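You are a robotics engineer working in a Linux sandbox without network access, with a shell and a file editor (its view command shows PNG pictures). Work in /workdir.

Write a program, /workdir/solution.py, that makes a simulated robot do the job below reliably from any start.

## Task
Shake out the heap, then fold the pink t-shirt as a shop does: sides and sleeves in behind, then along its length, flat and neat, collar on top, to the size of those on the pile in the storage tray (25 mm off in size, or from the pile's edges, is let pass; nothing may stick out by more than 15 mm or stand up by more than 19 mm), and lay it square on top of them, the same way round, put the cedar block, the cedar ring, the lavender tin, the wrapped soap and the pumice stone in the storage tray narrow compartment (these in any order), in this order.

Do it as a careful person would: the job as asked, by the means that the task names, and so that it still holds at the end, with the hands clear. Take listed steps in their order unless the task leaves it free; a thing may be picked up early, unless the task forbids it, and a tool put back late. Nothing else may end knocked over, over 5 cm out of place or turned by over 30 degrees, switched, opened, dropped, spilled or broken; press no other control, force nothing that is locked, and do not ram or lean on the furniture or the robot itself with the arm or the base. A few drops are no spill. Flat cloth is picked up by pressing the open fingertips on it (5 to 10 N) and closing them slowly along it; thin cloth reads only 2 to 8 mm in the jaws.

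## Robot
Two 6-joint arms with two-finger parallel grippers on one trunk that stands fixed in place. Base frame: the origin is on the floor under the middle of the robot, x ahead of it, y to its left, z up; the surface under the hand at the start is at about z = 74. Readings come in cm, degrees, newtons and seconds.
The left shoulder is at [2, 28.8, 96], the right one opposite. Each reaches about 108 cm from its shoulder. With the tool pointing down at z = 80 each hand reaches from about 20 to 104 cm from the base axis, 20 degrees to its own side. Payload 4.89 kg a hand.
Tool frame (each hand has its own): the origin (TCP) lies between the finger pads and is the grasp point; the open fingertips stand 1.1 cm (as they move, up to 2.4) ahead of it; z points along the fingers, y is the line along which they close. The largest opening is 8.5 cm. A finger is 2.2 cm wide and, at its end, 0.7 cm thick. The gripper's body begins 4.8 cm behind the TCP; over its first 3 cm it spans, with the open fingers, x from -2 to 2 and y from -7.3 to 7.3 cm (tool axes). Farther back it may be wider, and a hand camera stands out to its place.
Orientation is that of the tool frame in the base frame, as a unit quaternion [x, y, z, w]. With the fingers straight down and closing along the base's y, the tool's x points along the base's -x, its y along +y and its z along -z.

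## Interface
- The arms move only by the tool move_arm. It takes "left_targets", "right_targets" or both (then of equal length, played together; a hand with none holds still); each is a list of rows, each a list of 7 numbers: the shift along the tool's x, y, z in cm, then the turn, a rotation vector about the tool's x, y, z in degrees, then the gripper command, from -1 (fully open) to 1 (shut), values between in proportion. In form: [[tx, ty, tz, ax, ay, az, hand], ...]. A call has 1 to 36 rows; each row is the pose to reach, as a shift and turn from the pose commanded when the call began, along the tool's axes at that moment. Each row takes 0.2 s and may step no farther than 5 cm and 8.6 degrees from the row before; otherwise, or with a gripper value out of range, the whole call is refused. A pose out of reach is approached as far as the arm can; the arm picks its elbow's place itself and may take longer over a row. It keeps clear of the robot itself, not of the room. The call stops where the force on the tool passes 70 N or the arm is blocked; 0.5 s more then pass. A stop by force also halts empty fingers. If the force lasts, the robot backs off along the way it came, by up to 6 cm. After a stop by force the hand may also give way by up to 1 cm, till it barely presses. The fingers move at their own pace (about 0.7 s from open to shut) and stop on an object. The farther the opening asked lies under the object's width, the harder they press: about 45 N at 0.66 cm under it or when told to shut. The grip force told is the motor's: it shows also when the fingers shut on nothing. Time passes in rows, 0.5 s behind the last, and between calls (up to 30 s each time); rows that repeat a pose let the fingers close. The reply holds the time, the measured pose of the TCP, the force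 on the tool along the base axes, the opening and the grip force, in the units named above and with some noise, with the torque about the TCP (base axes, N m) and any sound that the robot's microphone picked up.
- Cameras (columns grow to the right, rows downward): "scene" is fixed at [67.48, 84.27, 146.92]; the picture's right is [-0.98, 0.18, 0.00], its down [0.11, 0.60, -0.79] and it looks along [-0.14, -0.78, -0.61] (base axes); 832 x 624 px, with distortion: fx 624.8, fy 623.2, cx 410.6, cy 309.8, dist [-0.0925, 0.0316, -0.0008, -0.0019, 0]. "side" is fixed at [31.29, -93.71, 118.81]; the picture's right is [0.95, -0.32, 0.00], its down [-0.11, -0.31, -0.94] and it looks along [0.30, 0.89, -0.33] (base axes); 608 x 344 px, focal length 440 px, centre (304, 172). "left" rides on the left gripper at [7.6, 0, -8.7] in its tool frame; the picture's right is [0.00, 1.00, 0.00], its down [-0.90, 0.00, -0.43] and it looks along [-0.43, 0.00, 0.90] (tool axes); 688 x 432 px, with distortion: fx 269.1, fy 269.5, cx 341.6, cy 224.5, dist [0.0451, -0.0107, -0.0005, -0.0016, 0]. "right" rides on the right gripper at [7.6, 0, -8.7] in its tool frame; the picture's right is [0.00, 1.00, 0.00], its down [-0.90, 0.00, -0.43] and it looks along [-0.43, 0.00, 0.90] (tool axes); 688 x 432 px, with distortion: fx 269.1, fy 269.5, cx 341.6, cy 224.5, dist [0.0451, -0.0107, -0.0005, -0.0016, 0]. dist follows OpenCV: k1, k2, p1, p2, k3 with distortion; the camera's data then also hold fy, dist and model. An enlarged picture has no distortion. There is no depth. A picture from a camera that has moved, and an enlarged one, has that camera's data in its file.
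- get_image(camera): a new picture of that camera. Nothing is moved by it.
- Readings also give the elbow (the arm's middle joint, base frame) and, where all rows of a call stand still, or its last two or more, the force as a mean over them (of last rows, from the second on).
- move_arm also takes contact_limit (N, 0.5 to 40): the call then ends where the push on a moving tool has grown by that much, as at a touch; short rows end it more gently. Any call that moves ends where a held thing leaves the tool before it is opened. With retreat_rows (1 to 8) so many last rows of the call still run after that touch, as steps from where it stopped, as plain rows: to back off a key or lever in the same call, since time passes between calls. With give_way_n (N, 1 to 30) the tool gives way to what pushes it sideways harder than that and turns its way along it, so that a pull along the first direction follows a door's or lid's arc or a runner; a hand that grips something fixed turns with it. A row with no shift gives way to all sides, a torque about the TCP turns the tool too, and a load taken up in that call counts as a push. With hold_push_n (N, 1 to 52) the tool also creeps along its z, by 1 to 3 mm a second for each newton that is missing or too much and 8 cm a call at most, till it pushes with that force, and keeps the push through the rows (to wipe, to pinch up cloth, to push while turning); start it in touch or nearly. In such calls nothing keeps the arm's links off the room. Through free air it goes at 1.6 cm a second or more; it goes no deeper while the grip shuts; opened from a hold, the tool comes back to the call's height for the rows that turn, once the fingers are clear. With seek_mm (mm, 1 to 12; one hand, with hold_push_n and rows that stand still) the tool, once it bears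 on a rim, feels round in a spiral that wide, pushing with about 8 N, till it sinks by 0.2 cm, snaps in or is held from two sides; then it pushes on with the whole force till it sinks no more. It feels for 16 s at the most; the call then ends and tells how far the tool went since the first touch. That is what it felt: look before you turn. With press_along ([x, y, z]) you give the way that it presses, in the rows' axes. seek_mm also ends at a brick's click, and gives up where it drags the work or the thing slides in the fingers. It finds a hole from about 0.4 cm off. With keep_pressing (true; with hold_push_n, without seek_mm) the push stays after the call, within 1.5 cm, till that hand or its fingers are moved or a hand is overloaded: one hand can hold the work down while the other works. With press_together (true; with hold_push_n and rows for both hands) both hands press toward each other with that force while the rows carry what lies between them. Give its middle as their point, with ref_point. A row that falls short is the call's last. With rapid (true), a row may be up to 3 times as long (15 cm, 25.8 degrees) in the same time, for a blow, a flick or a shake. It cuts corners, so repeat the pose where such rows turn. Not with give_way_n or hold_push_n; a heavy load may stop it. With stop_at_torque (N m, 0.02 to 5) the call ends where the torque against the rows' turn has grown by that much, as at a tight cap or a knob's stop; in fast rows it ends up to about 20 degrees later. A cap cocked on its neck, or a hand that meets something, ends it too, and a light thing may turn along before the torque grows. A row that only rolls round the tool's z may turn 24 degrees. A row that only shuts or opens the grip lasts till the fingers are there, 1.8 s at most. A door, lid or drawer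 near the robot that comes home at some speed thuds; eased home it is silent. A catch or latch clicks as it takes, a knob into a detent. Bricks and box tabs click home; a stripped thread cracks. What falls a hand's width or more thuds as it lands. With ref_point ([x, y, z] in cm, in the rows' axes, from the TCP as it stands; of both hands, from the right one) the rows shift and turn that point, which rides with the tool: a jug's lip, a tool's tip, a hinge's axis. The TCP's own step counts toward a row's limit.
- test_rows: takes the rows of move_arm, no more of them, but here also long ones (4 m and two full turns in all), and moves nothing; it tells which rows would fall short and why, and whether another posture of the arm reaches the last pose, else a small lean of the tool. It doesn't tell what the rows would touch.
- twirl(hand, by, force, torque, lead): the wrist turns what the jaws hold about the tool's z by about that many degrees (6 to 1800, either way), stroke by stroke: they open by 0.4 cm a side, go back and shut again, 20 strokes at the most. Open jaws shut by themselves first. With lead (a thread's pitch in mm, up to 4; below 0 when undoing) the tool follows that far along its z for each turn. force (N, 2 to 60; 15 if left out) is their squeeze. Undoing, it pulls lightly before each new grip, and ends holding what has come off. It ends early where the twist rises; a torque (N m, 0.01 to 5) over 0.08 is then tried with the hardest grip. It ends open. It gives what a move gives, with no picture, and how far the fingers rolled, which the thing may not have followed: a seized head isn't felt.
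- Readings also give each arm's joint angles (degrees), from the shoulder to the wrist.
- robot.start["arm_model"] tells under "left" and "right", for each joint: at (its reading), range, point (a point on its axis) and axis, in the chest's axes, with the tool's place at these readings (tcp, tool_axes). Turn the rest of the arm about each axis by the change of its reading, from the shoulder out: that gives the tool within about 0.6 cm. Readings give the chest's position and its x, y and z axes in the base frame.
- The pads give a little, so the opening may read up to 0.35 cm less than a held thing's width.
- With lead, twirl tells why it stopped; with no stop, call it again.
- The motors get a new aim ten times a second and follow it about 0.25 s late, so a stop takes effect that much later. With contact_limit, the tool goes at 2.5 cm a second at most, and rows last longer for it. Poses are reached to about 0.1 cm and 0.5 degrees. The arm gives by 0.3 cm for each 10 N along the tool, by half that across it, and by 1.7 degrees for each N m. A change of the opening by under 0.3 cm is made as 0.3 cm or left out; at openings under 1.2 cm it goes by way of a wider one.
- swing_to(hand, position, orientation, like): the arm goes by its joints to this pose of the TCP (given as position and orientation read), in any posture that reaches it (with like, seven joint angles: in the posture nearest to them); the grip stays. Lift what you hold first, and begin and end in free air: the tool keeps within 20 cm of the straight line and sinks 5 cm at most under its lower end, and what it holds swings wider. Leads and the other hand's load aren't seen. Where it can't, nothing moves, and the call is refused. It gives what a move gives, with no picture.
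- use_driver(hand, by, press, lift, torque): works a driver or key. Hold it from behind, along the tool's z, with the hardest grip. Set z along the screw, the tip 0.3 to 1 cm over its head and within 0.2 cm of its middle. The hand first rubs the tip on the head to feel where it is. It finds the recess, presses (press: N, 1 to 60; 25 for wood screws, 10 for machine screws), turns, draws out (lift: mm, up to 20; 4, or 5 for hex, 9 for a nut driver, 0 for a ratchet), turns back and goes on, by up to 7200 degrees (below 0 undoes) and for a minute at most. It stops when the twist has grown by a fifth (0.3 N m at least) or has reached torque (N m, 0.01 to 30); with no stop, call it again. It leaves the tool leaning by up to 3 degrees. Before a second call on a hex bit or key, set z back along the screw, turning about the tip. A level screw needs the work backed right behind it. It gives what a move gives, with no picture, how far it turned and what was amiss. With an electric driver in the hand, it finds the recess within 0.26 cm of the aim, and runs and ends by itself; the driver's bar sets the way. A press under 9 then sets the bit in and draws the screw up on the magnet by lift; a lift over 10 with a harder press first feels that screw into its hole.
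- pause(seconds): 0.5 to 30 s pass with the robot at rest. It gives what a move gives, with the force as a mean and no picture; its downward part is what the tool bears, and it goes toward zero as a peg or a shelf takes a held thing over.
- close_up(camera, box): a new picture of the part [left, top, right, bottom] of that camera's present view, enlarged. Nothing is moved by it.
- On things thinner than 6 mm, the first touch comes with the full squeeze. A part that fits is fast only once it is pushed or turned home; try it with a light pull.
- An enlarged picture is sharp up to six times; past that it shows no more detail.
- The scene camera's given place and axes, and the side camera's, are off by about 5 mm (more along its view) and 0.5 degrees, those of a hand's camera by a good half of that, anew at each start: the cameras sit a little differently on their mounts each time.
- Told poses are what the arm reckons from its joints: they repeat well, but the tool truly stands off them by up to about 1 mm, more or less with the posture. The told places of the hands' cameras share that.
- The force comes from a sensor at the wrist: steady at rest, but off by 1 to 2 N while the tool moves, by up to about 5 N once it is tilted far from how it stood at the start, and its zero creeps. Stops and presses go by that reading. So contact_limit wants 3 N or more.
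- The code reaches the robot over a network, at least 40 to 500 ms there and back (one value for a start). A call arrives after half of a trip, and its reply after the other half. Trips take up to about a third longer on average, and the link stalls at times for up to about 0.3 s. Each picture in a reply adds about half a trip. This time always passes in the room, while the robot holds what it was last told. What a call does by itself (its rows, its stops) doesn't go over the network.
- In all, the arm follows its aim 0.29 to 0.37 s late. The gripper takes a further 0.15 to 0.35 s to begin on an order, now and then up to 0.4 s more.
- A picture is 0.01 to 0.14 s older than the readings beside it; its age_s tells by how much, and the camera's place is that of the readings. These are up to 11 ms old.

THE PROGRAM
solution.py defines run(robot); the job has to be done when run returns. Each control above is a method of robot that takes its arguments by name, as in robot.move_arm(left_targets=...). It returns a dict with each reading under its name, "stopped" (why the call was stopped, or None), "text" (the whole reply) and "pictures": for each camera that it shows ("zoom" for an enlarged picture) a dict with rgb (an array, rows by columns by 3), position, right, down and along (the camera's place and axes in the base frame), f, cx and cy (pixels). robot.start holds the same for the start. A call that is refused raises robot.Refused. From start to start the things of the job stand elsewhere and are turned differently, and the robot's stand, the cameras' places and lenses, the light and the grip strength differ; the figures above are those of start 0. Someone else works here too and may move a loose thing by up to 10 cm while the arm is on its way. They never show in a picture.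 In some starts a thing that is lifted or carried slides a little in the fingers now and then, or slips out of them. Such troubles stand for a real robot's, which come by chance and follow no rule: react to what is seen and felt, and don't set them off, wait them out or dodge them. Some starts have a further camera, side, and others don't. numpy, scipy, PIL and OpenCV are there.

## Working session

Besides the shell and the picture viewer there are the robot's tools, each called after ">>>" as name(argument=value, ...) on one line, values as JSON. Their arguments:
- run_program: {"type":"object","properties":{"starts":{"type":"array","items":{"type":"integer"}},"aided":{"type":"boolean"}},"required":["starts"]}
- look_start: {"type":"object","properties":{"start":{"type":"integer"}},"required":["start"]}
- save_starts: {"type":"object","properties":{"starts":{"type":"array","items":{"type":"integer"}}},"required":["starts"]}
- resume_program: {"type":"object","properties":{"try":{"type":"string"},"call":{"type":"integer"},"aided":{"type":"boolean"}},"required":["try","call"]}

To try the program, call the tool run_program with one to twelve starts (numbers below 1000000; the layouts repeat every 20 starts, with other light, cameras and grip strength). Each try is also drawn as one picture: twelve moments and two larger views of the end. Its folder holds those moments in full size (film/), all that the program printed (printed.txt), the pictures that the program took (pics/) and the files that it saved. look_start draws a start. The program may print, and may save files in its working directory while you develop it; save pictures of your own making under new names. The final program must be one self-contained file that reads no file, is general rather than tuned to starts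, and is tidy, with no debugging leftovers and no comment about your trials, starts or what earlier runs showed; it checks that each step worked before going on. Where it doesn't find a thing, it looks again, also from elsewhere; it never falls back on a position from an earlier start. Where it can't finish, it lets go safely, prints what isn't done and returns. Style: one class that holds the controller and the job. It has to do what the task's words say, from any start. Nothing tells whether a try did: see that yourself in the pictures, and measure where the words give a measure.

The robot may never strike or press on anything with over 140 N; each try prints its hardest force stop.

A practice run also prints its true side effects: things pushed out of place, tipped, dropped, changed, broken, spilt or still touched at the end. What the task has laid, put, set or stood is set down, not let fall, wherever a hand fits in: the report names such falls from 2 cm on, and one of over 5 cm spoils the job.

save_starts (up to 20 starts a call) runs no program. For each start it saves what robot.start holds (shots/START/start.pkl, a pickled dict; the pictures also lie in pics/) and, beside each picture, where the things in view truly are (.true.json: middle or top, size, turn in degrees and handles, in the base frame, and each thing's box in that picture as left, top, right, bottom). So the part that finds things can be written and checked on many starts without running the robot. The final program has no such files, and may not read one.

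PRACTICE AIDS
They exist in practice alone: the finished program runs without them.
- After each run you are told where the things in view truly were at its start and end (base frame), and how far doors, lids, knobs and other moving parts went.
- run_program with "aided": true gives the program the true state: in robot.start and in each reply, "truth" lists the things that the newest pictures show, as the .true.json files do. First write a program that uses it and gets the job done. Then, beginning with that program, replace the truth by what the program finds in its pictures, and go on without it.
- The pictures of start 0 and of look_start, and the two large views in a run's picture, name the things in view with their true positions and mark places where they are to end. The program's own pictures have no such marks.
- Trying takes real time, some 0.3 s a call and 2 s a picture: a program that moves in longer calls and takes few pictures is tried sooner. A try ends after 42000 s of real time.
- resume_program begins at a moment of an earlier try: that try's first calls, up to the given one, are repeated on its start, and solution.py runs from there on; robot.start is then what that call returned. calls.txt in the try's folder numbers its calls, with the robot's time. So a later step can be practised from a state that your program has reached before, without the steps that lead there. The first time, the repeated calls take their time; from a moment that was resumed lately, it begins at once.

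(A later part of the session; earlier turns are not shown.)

```bash
cd /workdir; ls; ls dev; wc -l dev/main.py; sed -n 1,420p dev/main.py
```

```text
dev
pics
runs
shots
solution.py
start0
base.py
cases.py
col.py
dry.py
dry2.py
ed.py
k2.py
k3.py
k4.py
kin.py
lg.sh
main.py
main_v1.py
main_v2.py
main_v3.py
main_v4.py
mock.py
o.png
o2.png
off.py
p1.py
p2.py
p3.py
p4.py
pw.py
r7.py
rel.py
rel2.py
scenes0.png
scenes1.png
scenes2.png
scenes3.png
show.py
surv.py
t1.py
t2.py
t3.py
t4.py
tl.py
truth.py
v0.png
v1.png
v2.png
views.py
vis.py
wrap.py
x1.py
x2.py
x3.py
x4.py
x5.py
x6.py
x7.py
1171 dev/main.py
"""Shake out a t-shirt, fold it, lay it on the pile, and put five small things in the tray.

Lengths are in cm and angles in degrees, in the base frame. A place on the table is x, y, yaw. A hand's
pose is x, y, z of its shut fingertips, its yaw, and how far its fingers lean toward x and toward y.
A step that does not work raises RuntimeError.
"""
import cv2
import numpy as np
from scipy.ndimage import binary_fill_holes, map_coordinates
from scipy.optimize import minimize
from scipy.spatial.transform import Rotation

SIDE = {"left": 1, "right": -1}
OTHER = {"left": "right", "right": "left"}
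INWARD = {"left": -90.0, "right": 90.0}  # the yaw at which a hand's camera looks toward the other hand
OPEN, SHUT = 8.5, 0.0
FINGERTIP = 2.5  # from the TCP to the shut fingertips
CAMERA = np.array([7.6, 0.0, -8.7 - FINGERTIP])  # from the fingertips to the hand's camera, in tool axes
SWIFT, STEADY, GENTLE = 8.0, 4.4, 1.5  # cm a row
PATIENCE = 800.0  # seconds after which no new attempt at the shirt is begun

TABLE = 74.0
TUB_SIZE, TUB_RIM = (23.2, 29.0), TABLE + 9.0
TRAY_SIZE, TRAY_RIM, TRAY_FLOOR = (41.0, 43.0), TABLE + 3.0, TABLE + 0.5
COMPARTMENT_SIZE, COMPARTMENT_OFFSET = (39.8, 7.8), 17.0
PILE_TOP = TABLE + 4.4
BOARD_TOP = TABLE + 0.8
THINGS = {  # look, length, width, height
    "cedar block": ("cedar", 6.0, 3.0, 2.2),
    "wrapped soap": ("cream", 6.2, 4.0, 2.2),
    "pumice stone": ("speckled", 6.0, 3.8, 2.8),
    "cedar ring": ("cedar", 4.3, 4.3, 1.8),
    "lavender tin": ("purple", 4.8, 4.8, 2.4),
}
RING_WALL = 1.4

# The flat shirt: from the middle of its hem toward the collar, and outward from its centre line.
HEM_CORNER, ARMPIT, SHOULDER, NAPE = (0.4, 23.5), (39.7, 23.8), (61.4, 21.0), (65.1, 0.0)
COLLAR = [NAPE, (65.4, 4.0), (66.7, 7.5), (65.1, 9.3)]
SLEEVE = [SHOULDER, (57.3, 28.4), (50.3, 36.0), (38.3, 28.8)]
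SIDE_AND_HEM = [ARMPIT, HEM_CORNER, (0.0, 0.0), (0.0, -10.0)]
LOOP = 1.1  # the length of cloth that a fold takes up by being round


class ShirtJob:
    """The controller of the two arms, and the job that they do."""

    def __init__(self, robot):
        self.robot = robot
        self.readings = robot.start
        self.opening = {hand: OPEN for hand in SIDE}
        self.holding = set()
        self.near = self.far = self.left_edge = None
        self.tray = self.pile = self.pile_size = None
        self.tub = self.tub_home = None

    # ---------------------------------------------------------------- geometry

    @staticmethod
    def heading(angle):
        return np.array([np.cos(np.radians(angle)), np.sin(np.radians(angle))])

    @staticmethod
    def bearing(vector):
        return float(np.degrees(np.arctan2(vector[1], vector[0])))

    @staticmethod
    def wrap(angle, period, around=0.0):
        return (angle - around + period / 2) % period - period / 2 + around

    def to_world(self, place, points):
        c, s = self.heading(place[2])
        return np.asarray(points, float) @ [[c, s], [-s, c]] + place[:2]

    def to_local(self, place, points):
        c, s = self.heading(place[2])
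        return (np.asarray(points, float)[..., :2] - place[:2]) @ [[c, -s], [s, c]]

    @staticmethod
    def grid(xs, ys, cell=0.25):
        return np.stack(np.meshgrid(np.arange(*xs, cell), np.arange(*ys, cell), indexing="ij"), -1)

    def within(self, place, size, points, margin=0.0):
        return (np.abs(self.to_local(place, points)) < np.divide(size, 2) + margin).all(-1)

    @property
    def tray_edge(self):
        corners = [(TRAY_SIZE[0] / 2 * end, TRAY_SIZE[1] / 2) for end in (1, -1)]
        return self.to_world(self.tray, corners)[:, 1].max()

    @property
    def size(self):
        """The length and width to fold to: those of the pile, whose rounded edges look a little smaller."""
        return self.pile_size + (0.8, 0.3)

    @property
    def middle(self):
        """The y of the middle of the free table between the tray and the left edge."""
        return (self.tray_edge + self.left_edge) / 2

    # ---------------------------------------------------------------- moving

    @staticmethod
    def axes(pose):
        """The tool's axes in a pose, as the columns of a matrix."""
        lean = Rotation.from_rotvec([pose[5], -pose[4], 0.0], degrees=True)
        return (lean * Rotation.from_euler("yz", [180.0, pose[3]], degrees=True)).as_matrix()

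    def shortfall(self, hand, pose):
        """How far a pose lies beyond (above 0) or inside (below 0) the arm's easy reach, and the arm's heading."""
        fingers = self.axes(pose)[:, 2]
        wrist = pose[:3] - fingers * (24.2 + FINGERTIP) - [6.0, 42.0 * SIDE[hand], 96.0]
        radius = max(np.hypot(*wrist[:2]), 13.5)
        angle = np.arctan2(wrist[1], wrist[0]) + SIDE[hand] * np.arcsin(13.4 / radius)
        ahead = np.array([np.cos(angle), np.sin(angle), 0.0])
        link = np.cross(fingers, [-ahead[1], ahead[0], 0.0])
        joint = wrist - 10.0 * link / max(np.linalg.norm(link), 1e-6)
        out = joint @ ahead
        return max(np.hypot(out, joint[2]) - 79.5, 0.0) + min(out - 16.0, 0.0), ahead[:2]

    def pose(self, hand, xy, z, yaw=None, lean=(0.0, 0.0), level=False):
        """Fingers down, or leaning by as much of lean as the arm allows, or leaning as it needs to get there.

        With level, that last lean keeps both fingertips at the same height."""
        for part in np.linspace(1, 0, 16):
            pose = np.array([xy[0], xy[1], z, INWARD[hand] if yaw is None else yaw, *(part * np.array(lean))])
            if self.shortfall(hand, pose)[0] >= 0:
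                break
        while True:
            short, way = self.shortfall(hand, pose)
            if short == 0 or np.linalg.norm(pose[4:]) > (35 if level else 88):
                return pose
            if level:
                way = self.heading(pose[3]) * np.copysign(1.0, way @ self.heading(pose[3]))
            further = np.array([*pose[:4], *(pose[4:] + 1.5 * np.sign(short) * way)])
            if abs(self.shortfall(hand, further)[0]) >= abs(short):
                return pose
            pose = further

    def now(self, hand):
        _, jaws, fingers = Rotation.from_quat(self.readings[hand + "_orientation"]).as_matrix().T
        lean = self.heading(self.bearing(fingers)) * np.degrees(np.arccos(np.clip(-fingers[2], -1, 1)))
        jaws = Rotation.from_rotvec([-lean[1], lean[0], 0.0], degrees=True).apply(jaws)
        yaw = self.wrap(self.bearing(jaws) - 90, 360, -20 * SIDE[hand])
        return np.array([*(self.readings[hand + "_position"] + FINGERTIP * fingers), yaw, *lean])

    @staticmethod
    def shifted(pose, shift):
        return pose + [*shift, 0.0, 0.0, 0.0]

    @staticmethod
    def drawn_in(opening):
        """How much less far the fingertips reach when they are held apart."""
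        return 5.7 - np.sqrt(5.7 ** 2 - (opening / 2 - 0.54) ** 2)

    def raised(self, hand, by):
        now = self.now(hand)
        return self.pose(hand, now[:2], now[2] + by, now[3], now[4:])

    def width(self, hand):
        return self.readings[hand + "_gripper_width"]

    def move(self, *legs, may_stop=False, **options):
        """Go through legs. Each gives poses by hand, and may give openings ("open"), "pace" and least "rows"."""
        hands = [h for h in SIDE if any(h in leg or h in leg.get("open", ()) for leg in legs)]
        tracks = {hand: [np.append(self.now(hand), self.opening[hand])] for hand in hands}
        for leg in legs:
            pace, count, goals = leg.get("pace", STEADY), leg.get("rows", 1), {}
            for hand, track in tracks.items():
                goals[hand] = np.append(leg.get(hand, track[-1][:6]), leg.get("open", {}).get(hand, track[-1][6]))
                change = goals[hand] - track[-1]
                turn = np.linalg.norm(change[3:6]) / np.clip(1.9 * pace, 6, 20)
                count = max(count, np.linalg.norm(change[:3]) / pace, turn)
            for hand, track in tracks.items():
                track.extend(np.linspace(track[-1], goals[hand], int(np.ceil(count)) + 1)[1:])
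        return self.follow({hand: np.array(track[1:]) for hand, track in tracks.items()}, may_stop, options)

    def follow(self, tracks, may_stop, options):
        """Send rows of poses and openings, a call at a time; tells whether the arms were stopped."""
        restarts = 0
        while total := len(next(iter(tracks.values()))):
            count = int(np.ceil(total / np.ceil(total / 36)))
            rows = {hand: track[:count] for hand, track in tracks.items()}
            stopped = self.send(rows, options)
            if any(self.width(hand) < 0.1 for hand in self.holding):
                raise RuntimeError("what the hand held has slipped out of its fingers")
            away = np.max([np.linalg.norm(rows[hand][:, :3] - self.now(hand)[:3], axis=1) for hand in rows], 0)
            if stopped:
                count = np.argmin(away + sum(np.abs(rows[hand][:, 6] - self.width(hand)) for hand in rows))
                self.opening.update({hand: rows[hand][count, 6] for hand in rows})
            if stopped and ("left the tool" in stopped or "broke the call off" in stopped) and restarts < 3:
                restarts += 1  # loose cloth has brushed the fingers, or the link has failed: go on from here
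            elif stopped or (away[-1] > 4 and "hold_push_n" not in options):
                if may_stop:
                    return True
                raise RuntimeError(f"the arm was stopped ({stopped or 'out of reach'})")
            tracks = {hand: track[count:] for hand, track in tracks.items()}
        return False

    def send(self, tracks, options):
        targets, rapid = {}, False
        for hand, track in tracks.items():
            poses = np.vstack([self.now(hand), track[:, :6]])
            axes = np.array([self.axes(pose) for pose in poses])
            tcps = poses[:, :3] - FINGERTIP * axes[:, :, 2]
            shifts, turns = (tcps - tcps[0]) @ axes[0], Rotation.from_matrix(axes[0].T @ axes)
            rapid |= np.linalg.norm(np.diff(shifts, axis=0), axis=1).max() > 4.95
            rapid |= np.degrees((turns[:-1].inv() * turns[1:]).magnitude()).max() > 8.5
            grips = np.clip(1 - 2 * track[:, 6] / OPEN, -1, 1)
            targets[hand + "_targets"] = np.column_stack([shifts[1:], turns[1:].as_rotvec(degrees=True), grips]).tolist()
            self.opening[hand] = track[-1, 6]
        if rapid:
            options = dict(options, rapid=True)
        try:
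            self.readings = self.robot.move_arm(**targets, **options)
        except self.robot.Refused as refusal:
            self.readings = self.robot.pause(seconds=0.5)
            return str(refusal)
        return self.readings["stopped"]

    def travel(self, **poses):
        """Take empty hands through free air, opening them on the way."""
        self.move({**poses, "pace": SWIFT, "open": {hand: OPEN for hand in poses}}, {})

    def rest(self, hand):
        """A pose on the hand's own side, clear of the work."""
        return self.pose(hand, (48.0, self.middle + 45.0 * SIDE[hand]), TABLE + 42)

    # ---------------------------------------------------------------- seeing

    def camera_over(self, hand, xy, height, yaw=None, back=0.0):
        """The pose that puts the hand's camera over xy, or as near as it gets, the fingers leaning back."""
        yaw = INWARD[hand] if yaw is None else yaw
        view = np.array([xy[0], xy[1], TABLE + height, yaw, *(-back * self.heading(yaw))])
        for _ in range(30):
            pose = self.shifted(view, -self.axes(view) @ CAMERA)
            short, way = self.shortfall(hand, pose)
            if short == 0:
                break
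            view += np.sign(short) * np.array([*(-0.5 * way), 0.0, 0.0, *way])
        return pose

    @staticmethod
    def develop(picture):
        """Add each pixel's redness, blueness and brightness, with the colour cast taken out by the table's wood."""
        picture = {key: np.asarray(value) for key, value in picture.items() if value is not None}
        red, green, blue = cv2.split(np.log(cv2.GaussianBlur(picture["rgb"].astype("f4"), (0, 0), 0.8) + 3))
        redness, blueness = red - green, blue - green
        wood = (blueness < -0.2) & (redness > 0.08) & (redness < 0.42)
        if wood.mean() > 0.03:
            redness -= np.median(redness[wood]) - 0.24
        return dict(picture, tones=cv2.merge([redness, blueness, green]))

    def photo(self, hand):
        return dict(self.develop(self.robot.get_image(camera=hand)["pictures"][hand]), shut=hand in self.holding)

    @staticmethod
    def project(picture, points, z):
        """Pixels of points at height z, and which of them are in view and not behind the fingers."""
        rays = np.concatenate([points, np.broadcast_to(z, points.shape[:-1])[..., None]], -1) - picture["position"]
        depth = np.maximum(rays @ picture["along"], 1e-3)
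        x, y = np.clip(rays @ picture["right"] / depth, -2, 2), np.clip(rays @ picture["down"] / depth, -2, 2)
        clear = (y < 0.11) | (y < 0.1 + 0.4 * np.abs(x) if picture.get("shut") else (np.abs(x) < 0.31) & (y < 0.57))
        if "dist" in picture:
            k1, k2, p1, p2, k3 = picture["dist"]
            r = x * x + y * y
            scale = 1 + r * (k1 + r * (k2 + r * k3))
            x, y = (x * scale + 2 * p1 * x * y + p2 * (r + 2 * x * x),
                    y * scale + 2 * p2 * x * y + p1 * (r + 2 * y * y))
        u, v = picture["cx"] + picture["f"] * x, picture["cy"] + picture.get("fy", picture["f"]) * y
        rows, columns = picture["rgb"].shape[:2]
        return u.astype("f4"), v.astype("f4"), clear & (u >= 0) & (v >= 0) & (u <= columns - 1) & (v <= rows - 1)

    def tones(self, pictures, points, z):
        """The colours at a grid of points, each from the nearest camera that sees it; NaN where none does."""
        tones = np.full(points.shape[:2] + (3,), np.nan, "f4")
        nearest = np.full(points.shape[:2], np.inf)
        for picture in pictures:
            u, v, seen = self.project(picture, points, z)
            distance = np.linalg.norm(points - picture["position"][:2], axis=-1)
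            better = seen & (distance < nearest)
            tones[better] = cv2.remap(picture["tones"], u, v, cv2.INTER_LINEAR)[better]
            nearest[better] = distance[better]
        return tones

    @staticmethod
    def coloured(tones, colour):
        red, blue, light = np.moveaxis(tones, -1, 0)
        return {
            "wood": (blue < -0.17) & (red > 0.1) & (red < 0.45) & (light > 3.6),
            "pale": (np.abs(red - 0.03) < 0.14) & (blue > -0.17) & (blue < 0.1) & (light > 4.2),
            "pink": (red > 0.16) & (blue > -0.05) & (blue < 0.9 * red) & (red - 2 * blue < 0.7) & (light > 3.2),
            "pinkish": (blue > -0.11) & (blue < 0.3) & (light > 3.2) & ((red > 0.1) | (light > 5.42)),
            "slate": (np.abs(red) < 0.15) & (blue > 0.03) & (light < 4.8),
        }[colour]

    @staticmethod
    def likeness(tones, look):
        """How much each point looks like one of the small things, from 0 to 1."""
        def ramp(value, none, full):
            return np.nan_to_num(np.clip((value - none) / (full - none), 0, 1))

        red, blue, light = np.moveaxis(tones, -1, 0)
        if look == "cedar":
            return ramp(red, 0.31, 0.42) * ramp(blue, 0.0, -0.1)
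        if look == "purple":
            return ramp(blue, 0.2, 0.33) * ramp(red, 0.0, 0.06)
        if look == "cream":
            brightest = np.percentile(np.nan_to_num(light), 99.5)
            return ramp(blue, -0.04, -0.12) * ramp(red, 0.2, 0.13) * ramp(light - brightest, -0.55, -0.25)
        grain = np.sqrt(np.maximum(cv2.cornerMinEigenVal(np.nan_to_num(light, nan=4.5), 5), 0))
        return ramp(grain, 0.06, 0.12) * ramp(np.abs(red), 0.22, 0.12)

    @staticmethod
    def patches(mask, smooth=3, close=3):
        """The connected parts of a mask, largest first, without specks or holes."""
        mask = binary_fill_holes(cv2.morphologyEx(mask.astype("u1"), cv2.MORPH_CLOSE, np.ones((close, close), "u1")))
        round_brush = cv2.getStructuringElement(cv2.MORPH_ELLIPSE, (smooth, smooth))
        mask = cv2.morphologyEx(mask.astype("u1"), cv2.MORPH_OPEN, round_brush)
        _, labels, stats, _ = cv2.connectedComponentsWithStats(mask)
        return [labels == 1 + i for i in np.argsort(-stats[1:, cv2.CC_STAT_AREA])[:12]]

    def box_around(self, points, around=0.0):
        """The place and size of the smallest rectangle round points, its yaw within 45 degrees of around."""
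        centre, size, angle = cv2.minAreaRect(points.astype("f4"))
        yaw = self.wrap(angle, 90, around)
        return np.array([*centre, yaw]), np.array(size[::-1] if round((yaw - angle) / 90) % 2 else size)

    def long_edges(self, place, cloth):
        """Stations along a folded shirt, short of its ends, and at each its two edges across it."""
        local = self.to_local(place, cloth)
        stations = np.arange(local[:, 0].min() + 3, local[:, 0].max() - 7, 2.0)
        slices = [local[np.abs(local[:, 0] - station) < 0.5, 1] for station in stations]
        if len(stations) < 8 or min(map(len, slices)) == 0:
            raise RuntimeError("the folded shirt has lost its shape")
        return stations, {-1: np.array([s.min() for s in slices]), 1: np.array([s.max() for s in slices])}

    def measure_fold(self, guess, cloth):
        """The place of the middle of a folded shirt, its yaw as that of guess, and its length and width."""
        stations, edges = self.long_edges(guess, cloth)
        slope, offset = np.polyfit(stations, (edges[1] + edges[-1]) / 2, 1)
        place = np.array([*self.to_world(guess, (0, offset)), guess[2] + np.degrees(np.arctan(slope))])
        along = self.to_local(place, cloth)[:, 0]
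        place[:2] = self.to_world(place, ((along.min() + along.max()) / 2, 0))
        return place, np.array([np.ptp(along), np.median(edges[1] - edges[-1])])

    @staticmethod
    def outline(*lines):
        """Points on and beside lines that have the inside on their left, each with its distance outside."""
        marks = []
        for line in lines:
            for start, end in zip(np.array(line[:-1]), np.array(line[1:])):
                length = np.linalg.norm(end - start)
                outward = np.array([end[1] - start[1], start[0] - end[0]]) / length
                count = max(1, round(length / 2.5))
                for part in (np.arange(count) + 0.5) / count:
                    marks += [(*(start + (end - start) * part + outward * off), off) for off in (-1.0, 0.0, 1.0)]
        return np.array(marks)

    def fit(self, mask, points, outline, guess, shift, turn):
        """The place near guess where an outline lies best on the mask's edge, and each mark's miss there."""
        origin, cell = points[0, 0], points[1, 0, 0] - points[0, 0, 0]
        outside, inside = (cv2.distanceTransform(m.astype("u1"), cv2.DIST_L2, 5) for m in (~mask, mask))
        distance = np.where(mask, 0.5 - inside, outside - 0.5) * cell

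        def misses(place, offsets=0.0, order=1):
            cells = (self.to_world(place, outline[:, :2]) + offsets - origin) / cell
            return map_coordinates(distance, np.moveaxis(cells, -1, 0), order=order, mode="nearest") - outline[:, 2]

        steps = np.linspace(-shift, shift, 2 * int(np.ceil(shift / 1.5)) + 1)
        offsets = np.stack(np.meshgrid(steps, steps), -1).reshape(-1, 1, 2)
        trials = []
        for yaw in guess[2] + np.linspace(-turn, turn, 2 * int(np.ceil(turn / 4)) + 1):
            costs = np.minimum(np.abs(misses(np.array([*guess[:2], yaw]), offsets, 0)), 3.0).mean(1)
            trials.append((costs.min(), *(guess[:2] + offsets[costs.argmin(), 0]), yaw))
        start = np.array(min(trials)[1:])
        simplex = start + np.vstack([np.zeros(3), np.diag([1.0, 1.0, 2.0])])
        best = minimize(lambda place: np.minimum(np.abs(misses(place)), 1.5).mean(), start, method="Nelder-Mead",
                        options={"initial_simplex": simplex, "xatol": 0.03, "fatol": 1e-3}).x
        return best, misses(best)

    @staticmethod
    def corners(size):
        return np.array([(-1, -1), (1, -1), (1, 1), (-1, 1), (-1, -1)]) * size / 2

    def relief(self, pictures, points, levels, window):
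        """Heights from two pictures: at each point the level where they agree best, and how well they do."""
        scores = []
        for z in levels:
            first, second = (self.tones([picture], points, z)[..., 2] for picture in pictures)
            both = np.isfinite(first + second)
            first, second = (np.where(both, view, 4.5) for view in (first, second))
            first, second = (view - cv2.GaussianBlur(view, (0, 0), window / 2) for view in (first, second))
            common, one, two = (cv2.GaussianBlur(product, (0, 0), window / 2)
                                for product in (first * second, first * first, second * second))
            scores.append(both * common / np.sqrt(one * two + 1e-10))
        return np.asarray(levels)[np.argmax(scores, 0)], np.max(scores, 0)

    # ---------------------------------------------------------------- the table, the tray and the tub

    def survey(self):
        """Find the table's edges, the pile with its tray, and the tub."""
        points, pictures = self.grid((5, 125), (-100, 85), 0.5), []
        for left, right, x in ((52, -42, 55), (32, -56, 55), (60, -28, 62)):
            self.travel(left=self.pose("left", (x, left), TABLE + 56), right=self.pose("right", (x, right), TABLE + 56))
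            pictures += [self.photo(hand) for hand in SIDE]
            if len(pictures) > 2 and self.read_survey(pictures, points):
                self.find_tray()
                return
        raise RuntimeError("the table and the pile in its tray are not found")

    def read_survey(self, pictures, points):
        tops = self.patches(self.coloured(self.tones(pictures, points, TABLE), "wood"), smooth=5, close=1)
        if not tops:
            return False
        top = points[tops[0]]
        self.near, self.far = np.percentile(top[top[:, 1] > 0, 0], [0.3, 99.7])
        self.left_edge = np.percentile(top[:, 1], 99.9)
        over_table = (points[..., 0] > self.near) & (points[..., 0] < self.far) & (points[..., 1] < self.left_edge)
        for patch in self.patches(self.coloured(self.tones(pictures, points, PILE_TOP), "pink") & over_table):
```

```bash
cd /workdir; sed -n 420,800p dev/main.py
```

```text
        for patch in self.patches(self.coloured(self.tones(pictures, points, PILE_TOP), "pink") & over_table):
            place, size = self.box_around(points[patch])
            if 800 < size.prod() < 1500 and patch.sum() * 0.25 > 0.83 * size.prod():
                self.pile = place
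                break
        else:
            return False
        beside_tray = over_table & (points[..., 1] > self.pile[1] + 38)
        pale = self.patches(self.coloured(self.tones(pictures, points, TUB_RIM), "pale") & beside_tray, smooth=15)
        if pale and pale[0].sum() * 0.25 > 0.5 * np.prod(TUB_SIZE):
            self.tub = np.array([*points[pale[0]].mean(0), 90.0])
        return True

    def top_shirt(self, picture, points, z):
        """The mask of the uppermost shirt in the tray, without the pink shadows round it."""
        tones = self.tones([picture], points, z)
        inner = self.within(self.pile, (20, 16), points) & self.coloured(tones, "pink")
        if not inner.any():
            return None
        red, _, light = np.median(tones[inner], 0)
        same = (tones[..., 2] > light - 0.6) & self.coloured(tones, "pinkish")
        same &= (tones[..., 0] > 0.65 * red) | ((tones[..., 2] > light) & (tones[..., 0] > 0.35 * red))
        return next((patch for patch in self.patches(same) if patch[inner].mean() > 0.8), None)

    def find_tray(self):
        """Measure the pile and the tray from above."""
        for height in (56, 62, 50):
            self.travel(right=self.camera_over("right", self.pile[:2] + [0, 2], height, back=9.5))
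            picture = self.photo("right")
            points = self.grid(self.pile[0] + np.array([-36, 36]), self.pile[1] + np.array([-32, 40]), 0.2)
            top = self.top_shirt(picture, points, PILE_TOP - 1)
            if top is None:
                continue
            self.pile, self.pile_size = self.measure_fold(self.pile, points[top])
            tones = self.tones([picture], points, TRAY_RIM)
            guess = np.array([*self.to_world(self.pile, (0, 4.3)), self.pile[2]])
            not_wood = self.coloured(tones, "pale") | self.within(guess, TRAY_SIZE, points, -3.5)
            rim = self.outline(self.corners(TRAY_SIZE))
            tray, misses = self.fit(self.patches(not_wood, smooth=1)[0], points, rim, guess, 4, 4)
            if np.mean(np.abs(misses) < 0.8) > 0.5 and abs(picture["position"][:2] - self.pile[:2]).max() < 6:
                self.tray = tray
                return
        raise RuntimeError("the storage tray is not found")

    def find_tub(self):
        for height in (50, 58, 44):
            self.travel(left=self.camera_over("left", (min(self.tub[0] - 6, 70.0), self.tub[1]), height, 0.0, back=5))
            if self.read_tub(self.photo("left")):
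                return
        raise RuntimeError("the clothes tub is not found")

    def read_tub(self, picture):
        """Fit the outline that the tub's rim and foot make together, where it stands out against the table."""
        eye = picture["position"]
        shrink = (eye[2] - TUB_RIM) / (eye[2] - TABLE)

        def on_table(spots, margin):
            x, y = np.moveaxis(eye[:2] + (spots - eye[:2]) / shrink, -1, 0)
            seen = self.project(picture, spots, TUB_RIM)[2]
            return seen & (x < self.far - margin) & (y < self.left_edge - margin) & (y > self.tray_edge + 2 + margin)

        points = self.grid(self.tub[0] + np.array([-34, 34]), self.tub[1] + np.array([-34, 34]))
        pale = self.coloured(self.tones([picture], points, TUB_RIM), "pale") & on_table(points, -1.0)
        for patch in self.patches(pale, smooth=15)[:1]:
            fits = []
            for yaw in range(0, 180, 30):
                tub = np.array([*points[patch].mean(0), yaw])
                for shift, turn in ((6, 16), (1.5, 4)):
                    rim = self.to_world(tub, self.corners(TUB_SIZE))
                    both = self.to_local(tub, np.vstack([rim, eye[:2] + (rim - eye[:2]) * shrink]))
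                    hull = cv2.convexHull(both.astype("f4"))[:, 0]
                    marks = self.outline([*hull, hull[0]])
                    marks = marks[on_table(self.to_world(tub, marks[:, :2]), 0.5)]
                    if len(marks) == 0:
                        return False
                    tub, misses = self.fit(patch, points, marks, tub, shift, turn)
                fits.append((np.sum(np.abs(misses) < 0.7) - np.sum(np.abs(misses) > 0.7), *tub))
            self.tub = np.array(max(fits)[1:])
            return max(fits)[0] > 25
        return False

    def move_tub(self, goal):
        """Carry the tub to a place by the middle of a long side of its rim, just clear of the table."""
        rim = (TUB_SIZE[0] / 2 - 0.2, 0.0)
        for _ in range(4):
            self.find_tub()
            if np.linalg.norm(self.tub[:2] - goal[:2]) < 2.0 and abs(self.wrap(self.tub[2] - goal[2], 180)) < 6:
                return
            start = np.array([*self.tub[:2], self.wrap(self.tub[2], 180, 125)])
            end = np.array([*goal[:2], self.wrap(goal[2], 180, 125)])
            inner, outer = sorted((start, end), key=lambda place: place[0])
            round_heap = np.array([max(inner[0], outer[0] - 8), inner[1], outer[2]])

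            def at(place, z):
                return self.pose("left", self.to_world(place, rim), z, place[2] - 90, level=True)

            grasp = TUB_RIM - 5.0
            self.move({"left": at(start, TUB_RIM + 6), "open": {"left": 5.0}, "pace": SWIFT}, {"left": at(start, TUB_RIM + 1)})
            try:
                self.move({"left": at(start, grasp)}, contact_limit=12)
                self.move({"open": {"left": SHUT}})
                self.holding.add("left")
                self.move({"left": at(start, grasp + 2.5), "pace": 1.0},
                          *({"left": at(place, grasp + 2.5), "pace": 2.5} for place in (round_heap, end)),
                          {"left": at(end, grasp + 0.1), "pace": 0.6})
                self.tub = end
            except RuntimeError as trouble:
                print("moving the tub:", trouble)
            self.holding.clear()
            self.move({"open": {"left": 5.0}}, {"left": self.raised("left", 14), "pace": 3.0}, may_stop=True)
        raise RuntimeError("the clothes tub could not be moved")

    def clear_tub(self):
        """Stand the tub along the far edge of the table, out of the way of the shirt and its sleeves."""
        if self.tub is not None:
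            self.find_tub()
            self.tub_home = self.tub.copy()
            self.move_tub(np.array([self.far - TUB_SIZE[0] / 2 - 0.5, self.middle - 14, 180.0]))

    # ---------------------------------------------------------------- handling cloth

    def cloth_in(self, pictures, z=TABLE + 0.4):
        """The shirt's mask over the free table, and the grid that it lies on."""
        points = self.grid((self.near - 8, self.far), (self.tray_edge - 14, self.left_edge + 8))
        tones = self.tones(pictures, points, z)
        free = (points[..., 0] > self.near + 0.5) & (points[..., 1] < self.left_edge - 0.5)
        free &= ~self.within(self.tray, TRAY_SIZE, points, 2.0)
        if self.tub is not None:
            free &= ~self.within(self.tub, TUB_SIZE, points, 7.0)
        pink = self.coloured(tones, "pink") & ~self.within(self.pile, self.pile_size, points, 4.0)
        for patch in self.patches(pink | (self.coloured(tones, "pinkish") & free), smooth=5):
            if pink[patch].mean() > 0.3 and patch.sum() > 500:
                return patch, points
        return None, points

    def view_cloth(self):
        """Look down on the free table with both hands; gives the shirt's mask, its grid and the pictures."""
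        for x, height in ((self.near + 30, 54), (self.near + 22, 60), (self.near + 40, 50)):
            self.travel(**{hand: self.camera_over(hand, (x, self.middle + 27 * SIDE[hand]), height) for hand in SIDE})
            pictures = {hand: self.photo(hand) for hand in SIDE}
            mask, points = self.cloth_in(pictures.values())
            if mask is not None:
                return mask, points, pictures
        raise RuntimeError("the shirt is not found on the table")

    def inset(self, mask, points, spot, margin=2.2):
        """The point nearest to spot that lies well on the cloth, with room for a hand."""
        good = cv2.distanceTransform(mask.astype("u1"), cv2.DIST_L2, 5) * 0.25 > margin
        good &= (points[..., 0] > self.near + 3) & (points[..., 1] < self.left_edge - 2)
        good &= ~self.within(self.tray, TRAY_SIZE, points, 4.0)
        if self.tub is not None:
            good &= ~self.within(self.tub, TUB_SIZE, points, 6.5)
        if not good.any():
            raise RuntimeError("there is no room to pinch the shirt")
        return points[good][np.linalg.norm(points[good] - spot, axis=1).argmin()]

    def touch(self, hand, xy, yaw, z=TABLE):
        return self.pose(hand, xy, z, yaw, level=True)

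    def pinch(self, poses, opening, thickness=0.1, shut=None):
        """Press the open fingertips on the cloth and shut them along it, until each hand has this much of it.

        With shut, the hands go on to those poses while the fingers close."""
        def above(height, where=poses):
            return {hand: self.pose(hand, where[hand][:2], where[hand][2] + height, where[hand][3], where[hand][4:],
                                    level=True) for hand in hands}

        def gape(width):
            return {"open": dict.fromkeys(hands, width)}

        hands = list(poses)
        self.move({**above(11), **gape(opening), "pace": SWIFT}, above(2.5),
                  {**above(0.5 - self.drawn_in(opening)), "pace": 1.0})
        for wider in (max(opening, 7.0), 8.0, None):
            self.move({"rows": 3}, {**above(0.6, shut or poses), **gape(1.2 + thickness), "rows": 10}, hold_push_n=9)
            self.move(gape(SHUT))
            self.holding |= {hand for hand in hands if self.width(hand) >= 0.1}
            hands = [hand for hand in hands if self.width(hand) < thickness]
            if not hands or not wider:
                break
            self.holding -= set(hands)
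            self.move({**gape(3.0), **above(1.0, shut or poses)}, {**above(3.5, shut or poses), **gape(wider)},
                      above(3.0), {**above(0.5 - self.drawn_in(wider)), "pace": 1.0})
        if not self.holding.issuperset(hands):
            raise RuntimeError("the fingers did not catch the cloth")

    def pinch_line(self, hem, shoulder):
        """Pinch both layers at a spot on the hem and one on a shoulder, across the line between them."""
        turn = self.bearing(shoulder - hem) - 90
        self.pinch({hand: self.touch(hand, spot, INWARD[hand] + turn)
                    for hand, spot in (("left", shoulder), ("right", hem))}, 6.0, 0.28)

    def pinch_edge(self, at, opening, thickness):
        """Hold the cloth down with one finger of each hand, and sweep its edge up against that with the other.

        at(depth, lean) gives the poses so far inside the edge, leaning inward. Gives how deep the grip is."""
        tilt = np.degrees(thickness / opening)
        self.pinch(at(opening / 2 - 0.7, 0.8 * tilt), opening, thickness, at(opening - 1.2, 2 * tilt))
        return opening - 0.7

    def release(self, hands, opening=4.0):
        """Open the fingers and draw them back off the cloth."""
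        self.holding -= set(hands)
        back = {hand: self.shifted(self.now(hand), -5 * self.axes(self.now(hand))[:, 2]) for hand in hands}
        legs = [{hand: self.pose(hand, pose[:2], max(pose[2], least), pose[3], pose[4:] * (1, lean))
                 for hand, pose in back.items()} for least, lean in ((TABLE, 0.6), (TABLE + 18, 0.0))]
        self.move({"open": dict.fromkeys(hands, opening)}, {**legs[0], "pace": 2.5}, legs[1])

    def let_go(self):
        """After a trouble: set down what is still held, over the free table, and lift the hands."""
        held = [hand for hand in SIDE if self.opening[hand] == SHUT and self.width(hand) >= 0.1]
        self.holding.clear()
        legs = [{"open": {hand: max(self.opening[hand], 4.0) for hand in SIDE if hand not in held}},
                {hand: self.raised(hand, max(0.0, TABLE + 25 - self.now(hand)[2])) for hand in SIDE}]
        for height in (60, 10) if held else ():
            spots = {hand: (self.near + 28, self.middle + 16 * SIDE[hand] * (len(held) - 1)) for hand in held}
            legs.append({hand: self.pose(hand, spots[hand], TABLE + height) if hand in held else self.rest(hand)
                         for hand in SIDE})
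        self.move(*legs, may_stop=True)
        if held:
            self.release(held, OPEN)

    def shake(self, poses):
        """Legs that shake what hangs from these poses."""
        low = {hand: self.shifted(pose, (0, 0, -9)) for hand, pose in poses.items()}
        return [{**pose, "pace": 10.0} for pose in (low, poses, low, poses)] + [{"rows": 2}]

    @staticmethod
    def tip_of(cloth, remoteness):
        """The spot to pinch just inside the most remote tip of the cloth, and the way that this tip points."""
        tip = cloth[remoteness > remoteness.max() - 0.4].mean(0)
        way = tip - cloth[np.linalg.norm(cloth - tip, axis=1) < 7].mean(0)
        way /= max(np.linalg.norm(way), 1e-6)
        return tip - 2.5 * way, way

    # ---------------------------------------------------------------- shaking out

    def grab_heap(self, centre):
        """Take the top fold of the heap; gives the hand that has it."""
        hand = "right" if centre[1] < 28 else "left"
        pictures = []
        for side in (-4.5, 4.5):
            self.travel(**{hand: self.camera_over(hand, centre + [side, 3 * SIDE[hand]], 48, back=9.5),
                           OTHER[hand]: self.rest(OTHER[hand])})
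            pictures.append(self.photo(hand))
        top, height = self.heap_top(pictures, centre)
        if height < TABLE + 5.5:
            self.pinch({hand: self.touch(hand, top, INWARD[hand], max(TABLE, height - 1.5))}, 6.0)
            return hand
        self.move({hand: self.pose(hand, top, height + 4), "open": {hand: 5.0}, "pace": SWIFT},
                  {hand: self.pose(hand, top, height - 4.5), "pace": 3.0}, {"open": {hand: SHUT}})
        self.holding.add(hand)
        return hand

    def grab_tip(self, mask, points):
        """Take the tip that lies farthest from the long axis of a spread shirt; gives the hand that has it."""
        cloth = points[mask]
        across = np.linalg.eigh(np.cov(cloth.T))[1][:, 0]
        spot, way = self.tip_of(cloth, np.abs((cloth - cloth.mean(0)) @ across))
        hand = "left" if spot[1] > self.middle - 10 else "right"
        self.travel(**{OTHER[hand]: self.rest(OTHER[hand])})
        self.pinch_tip(hand, self.inset(mask, points, spot, 1.2), way)
        return hand

    def pinch_tip(self, hand, spot, way):
        yaw = INWARD[hand] + np.clip(self.wrap(self.bearing(way) - INWARD[hand], 180), -65, 65)
        self.pinch({hand: self.touch(hand, spot, yaw)}, 6.0)

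    def heap_top(self, pictures, centre):
        points = self.grid(centre[0] + np.array([-14, 14]), centre[1] + np.array([-14, 14]))
        heights, scores = self.relief(pictures, points, np.arange(TABLE, TABLE + 20, 0.5), 6)
        sure = (scores > 0.6) & ~self.within(self.pile, self.pile_size, points, 2.0)
        cloth = np.all([self.coloured(self.tones([picture], points, heights), "pinkish") for picture in pictures], 0)
        if self.tub is not None:
            cloth &= ~self.within(self.tub, TUB_SIZE, points, 2.0)
        heights = cv2.medianBlur((4 * (heights - TABLE) * (sure & cloth)).astype("u1"), 15) / 4
        merit = cv2.GaussianBlur(heights + 3.0 * cloth, (0, 0), 8)
        best = np.unravel_index(merit.argmax(), merit.shape)
        if not cloth[best]:
            raise RuntimeError("the top of the heap is not found")
        return points[best], TABLE + heights[best]

    def take_lowest(self, hand, bunched=False):
        """Let the shirt hang from a hand, drag its lowest tip out on the table, and pinch that with the other.

        Bunched, as it comes out of the heap, it hangs shorter and is shaken first."""
        other = OTHER[hand]
        if hand == "left":
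            start, way = np.array([max(self.near + 22, 44), self.tray_edge + 9]), self.heading(90)
        else:
            start = np.array([max(self.near + 9, 32), min(self.middle + 6, 26)])
            way = self.heading(self.bearing([self.near + 50, self.tray_edge - 8] - start))
        if other in self.holding:
            self.holding.remove(other)
            back = self.now(other)[:2] + 0.25 * (self.now(hand) - self.now(other))[:2]
            self.move({hand: self.raised(hand, 10), other: self.pose(other, back, TABLE + 28), "pace": 6.0},
                      {hand: self.raised(hand, 20), "open": {other: OPEN}, "rows": 3})
        for top, low, length in [(64, 15, 52), (50, 6, 50)] if bunched else [(78, 44, 63), (72, 24, 60)]:
            high, end = {hand: self.pose(hand, start, TABLE + top)}, start + length * way
            self.move({hand: self.raised(hand, 18), other: self.rest(other), "pace": SWIFT}, {**high, "pace": 7.0},
                      *(self.shake(high) if bunched else [{"rows": 3}]))
            self.move({hand: self.pose(hand, start + 0.45 * length * way, TABLE + low + 7), "pace": 6.0},
                      {hand: self.pose(hand, end, TABLE + low), "pace": 5.0,
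                       other: self.camera_over(other, end - 44 * way, 48, self.bearing(way))}, {})
            mask, points = self.cloth_in([self.photo(other)])
            cloth = points[mask] if mask is not None else np.empty((0, 2))
            cloth = cloth[(end - cloth) @ way > 16]
            if len(cloth) > 400:
                spot, way = self.tip_of(cloth, np.linalg.norm(cloth - end, axis=1))
                self.pinch_tip(other, self.inset(mask, points, spot, 1.2), way)
                return other
        raise RuntimeError("the shirt did not trail out on the table")

    def apart(self, x, span, height, lean=0.0, y=None, yaws=INWARD):
        """Poses this far apart along y, by default such that the shirt just clears the tray."""
        y = max(self.middle - 1, self.tray_edge + 35.5) if y is None else y
        return {hand: self.pose(hand, (x, y + span / 2 * SIDE[hand]), TABLE + height, yaws[hand], (lean, 0.0))
                for hand in SIDE}

    def stretch(self, most):
        """Draw the hands apart until the cloth between them is taut; gives how far apart to carry it."""
        self.move({**{hand: self.shifted(self.now(hand), (0, most / 2 * SIDE[hand], 0)) for hand in SIDE},
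                   "pace": 0.5}, contact_limit=3.5, may_stop=True)
        return self.now("left")[1] - self.now("right")[1] - 1.0

    def lay_diagonal(self):
        """Hold the shirt out between a hem corner and the opposite sleeve, and lay it down away from the robot."""
        start, end = max(self.near - 1, 21), max(self.near + 52, 72)
        self.move({hand: self.raised(hand, 8) for hand in SIDE}, {**self.apart(start + 12, 60, 52), "pace": 6.0})
        span = min(self.stretch(16), self.left_edge - self.tray_edge - 7)

        def at(x, height):
            return self.apart(x, span, height, y=self.middle + 1)

        self.move(at(start + 12, 58), *self.shake(at(start + 12, 58)), at(start, 48), at(start + 3, 40),
                  at(end - 6, 6), {**at(end, 1.5), "pace": 3.0})
        self.release(SIDE)

    def shake_by_shoulders(self, place, mask, points):
        """Shake the shirt by its shoulders and lay its lower part down; then the right hand takes the far hem corner."""
        half, slant, most_yaw = 16.5, 25.0, {"left": 105.0, "right": 155.0}
        spots = {hand: self.to_world(place, (self.shoulder_line(half) - 2.0, -half * SIDE[hand])) for hand in SIDE}
        start = np.array([*(spots["left"] + spots["right"]) / 2, self.wrap(place[2] - 90, 360, 90)])
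        end = np.array([self.near + 26.0, self.tray_edge + 10.0, slant])
        splay = {"left": 8.0, "right": -12.0} if start[2] < 75 else dict.fromkeys(SIDE, 0.0)  # keeps the arms apart

        def grip(hand):
            yaw = min(start[2] - 10 * SIDE[hand], most_yaw[hand])
            spot = self.inset(mask, points, spots[hand], 1.5)
            return self.pose(hand, spot, TABLE, yaw, splay[hand] * self.heading(yaw), level=True)

        def at(centre, height, ahead=0.0, lean=0.0):
            centre = centre + [*ahead * self.heading(slant + 77), 0]
            return {hand: self.pose(hand, self.to_world(centre, ((half + 0.3) * SIDE[hand], 0)), TABLE + height,
                                    min(centre[2], most_yaw[hand]), lean * splay[hand] * self.heading(centre[2]))
                    for hand in SIDE}

        self.pinch({hand: grip(hand) for hand in SIDE}, 5.2)
        self.move({**{hand: self.raised(hand, 16) for hand in SIDE}, "pace": 5.0},
                  *({**at(start + (end - start) * part, 16 + 60 * np.sqrt(part), lean=1 - part), "pace": SWIFT}
                    for part in np.linspace(0.1, 1, 10)), *self.shake(at(end, 76)), {"rows": 2})
        self.move(at(end, 63, 3), at(end, 52, 15), at(end, 37, 31), {"rows": 1})
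        self.holding.remove("right")
        corner = self.to_world(end, (HEM_CORNER[1], 3))
        clear = self.shifted(self.now("right"), (0, -10, 12))
        self.move({"open": {"right": OPEN}}, {"right": clear, "left": at(end, 30, 38)["left"]},
                  {"right": self.camera_over("right", corner - [4, 8], 48), "pace": SWIFT}, {})
        mask, points = self.cloth_in([self.photo("right")])
        if mask is None:
            raise RuntimeError("the hem is not found")
        spot, _ = self.tip_of(points[mask], points[mask] @ self.heading(slant - 45))
        if np.linalg.norm(spot - corner) > 18:
            raise RuntimeError("the hem did not hang free")
        spot = self.inset(mask, points, spot + self.heading(slant + 135))
        self.pinch({"right": self.touch("right", spot, slant + 90)}, 6.0, 0.28)

    def lay_flat(self, left_yaw=INWARD["left"]):
        """Let the shirt hang from one side, held at hem and shoulder, and lay it down toward the robot."""
        end, span = max(self.near + 5, 26), 56.0

        def at(x, height):
```

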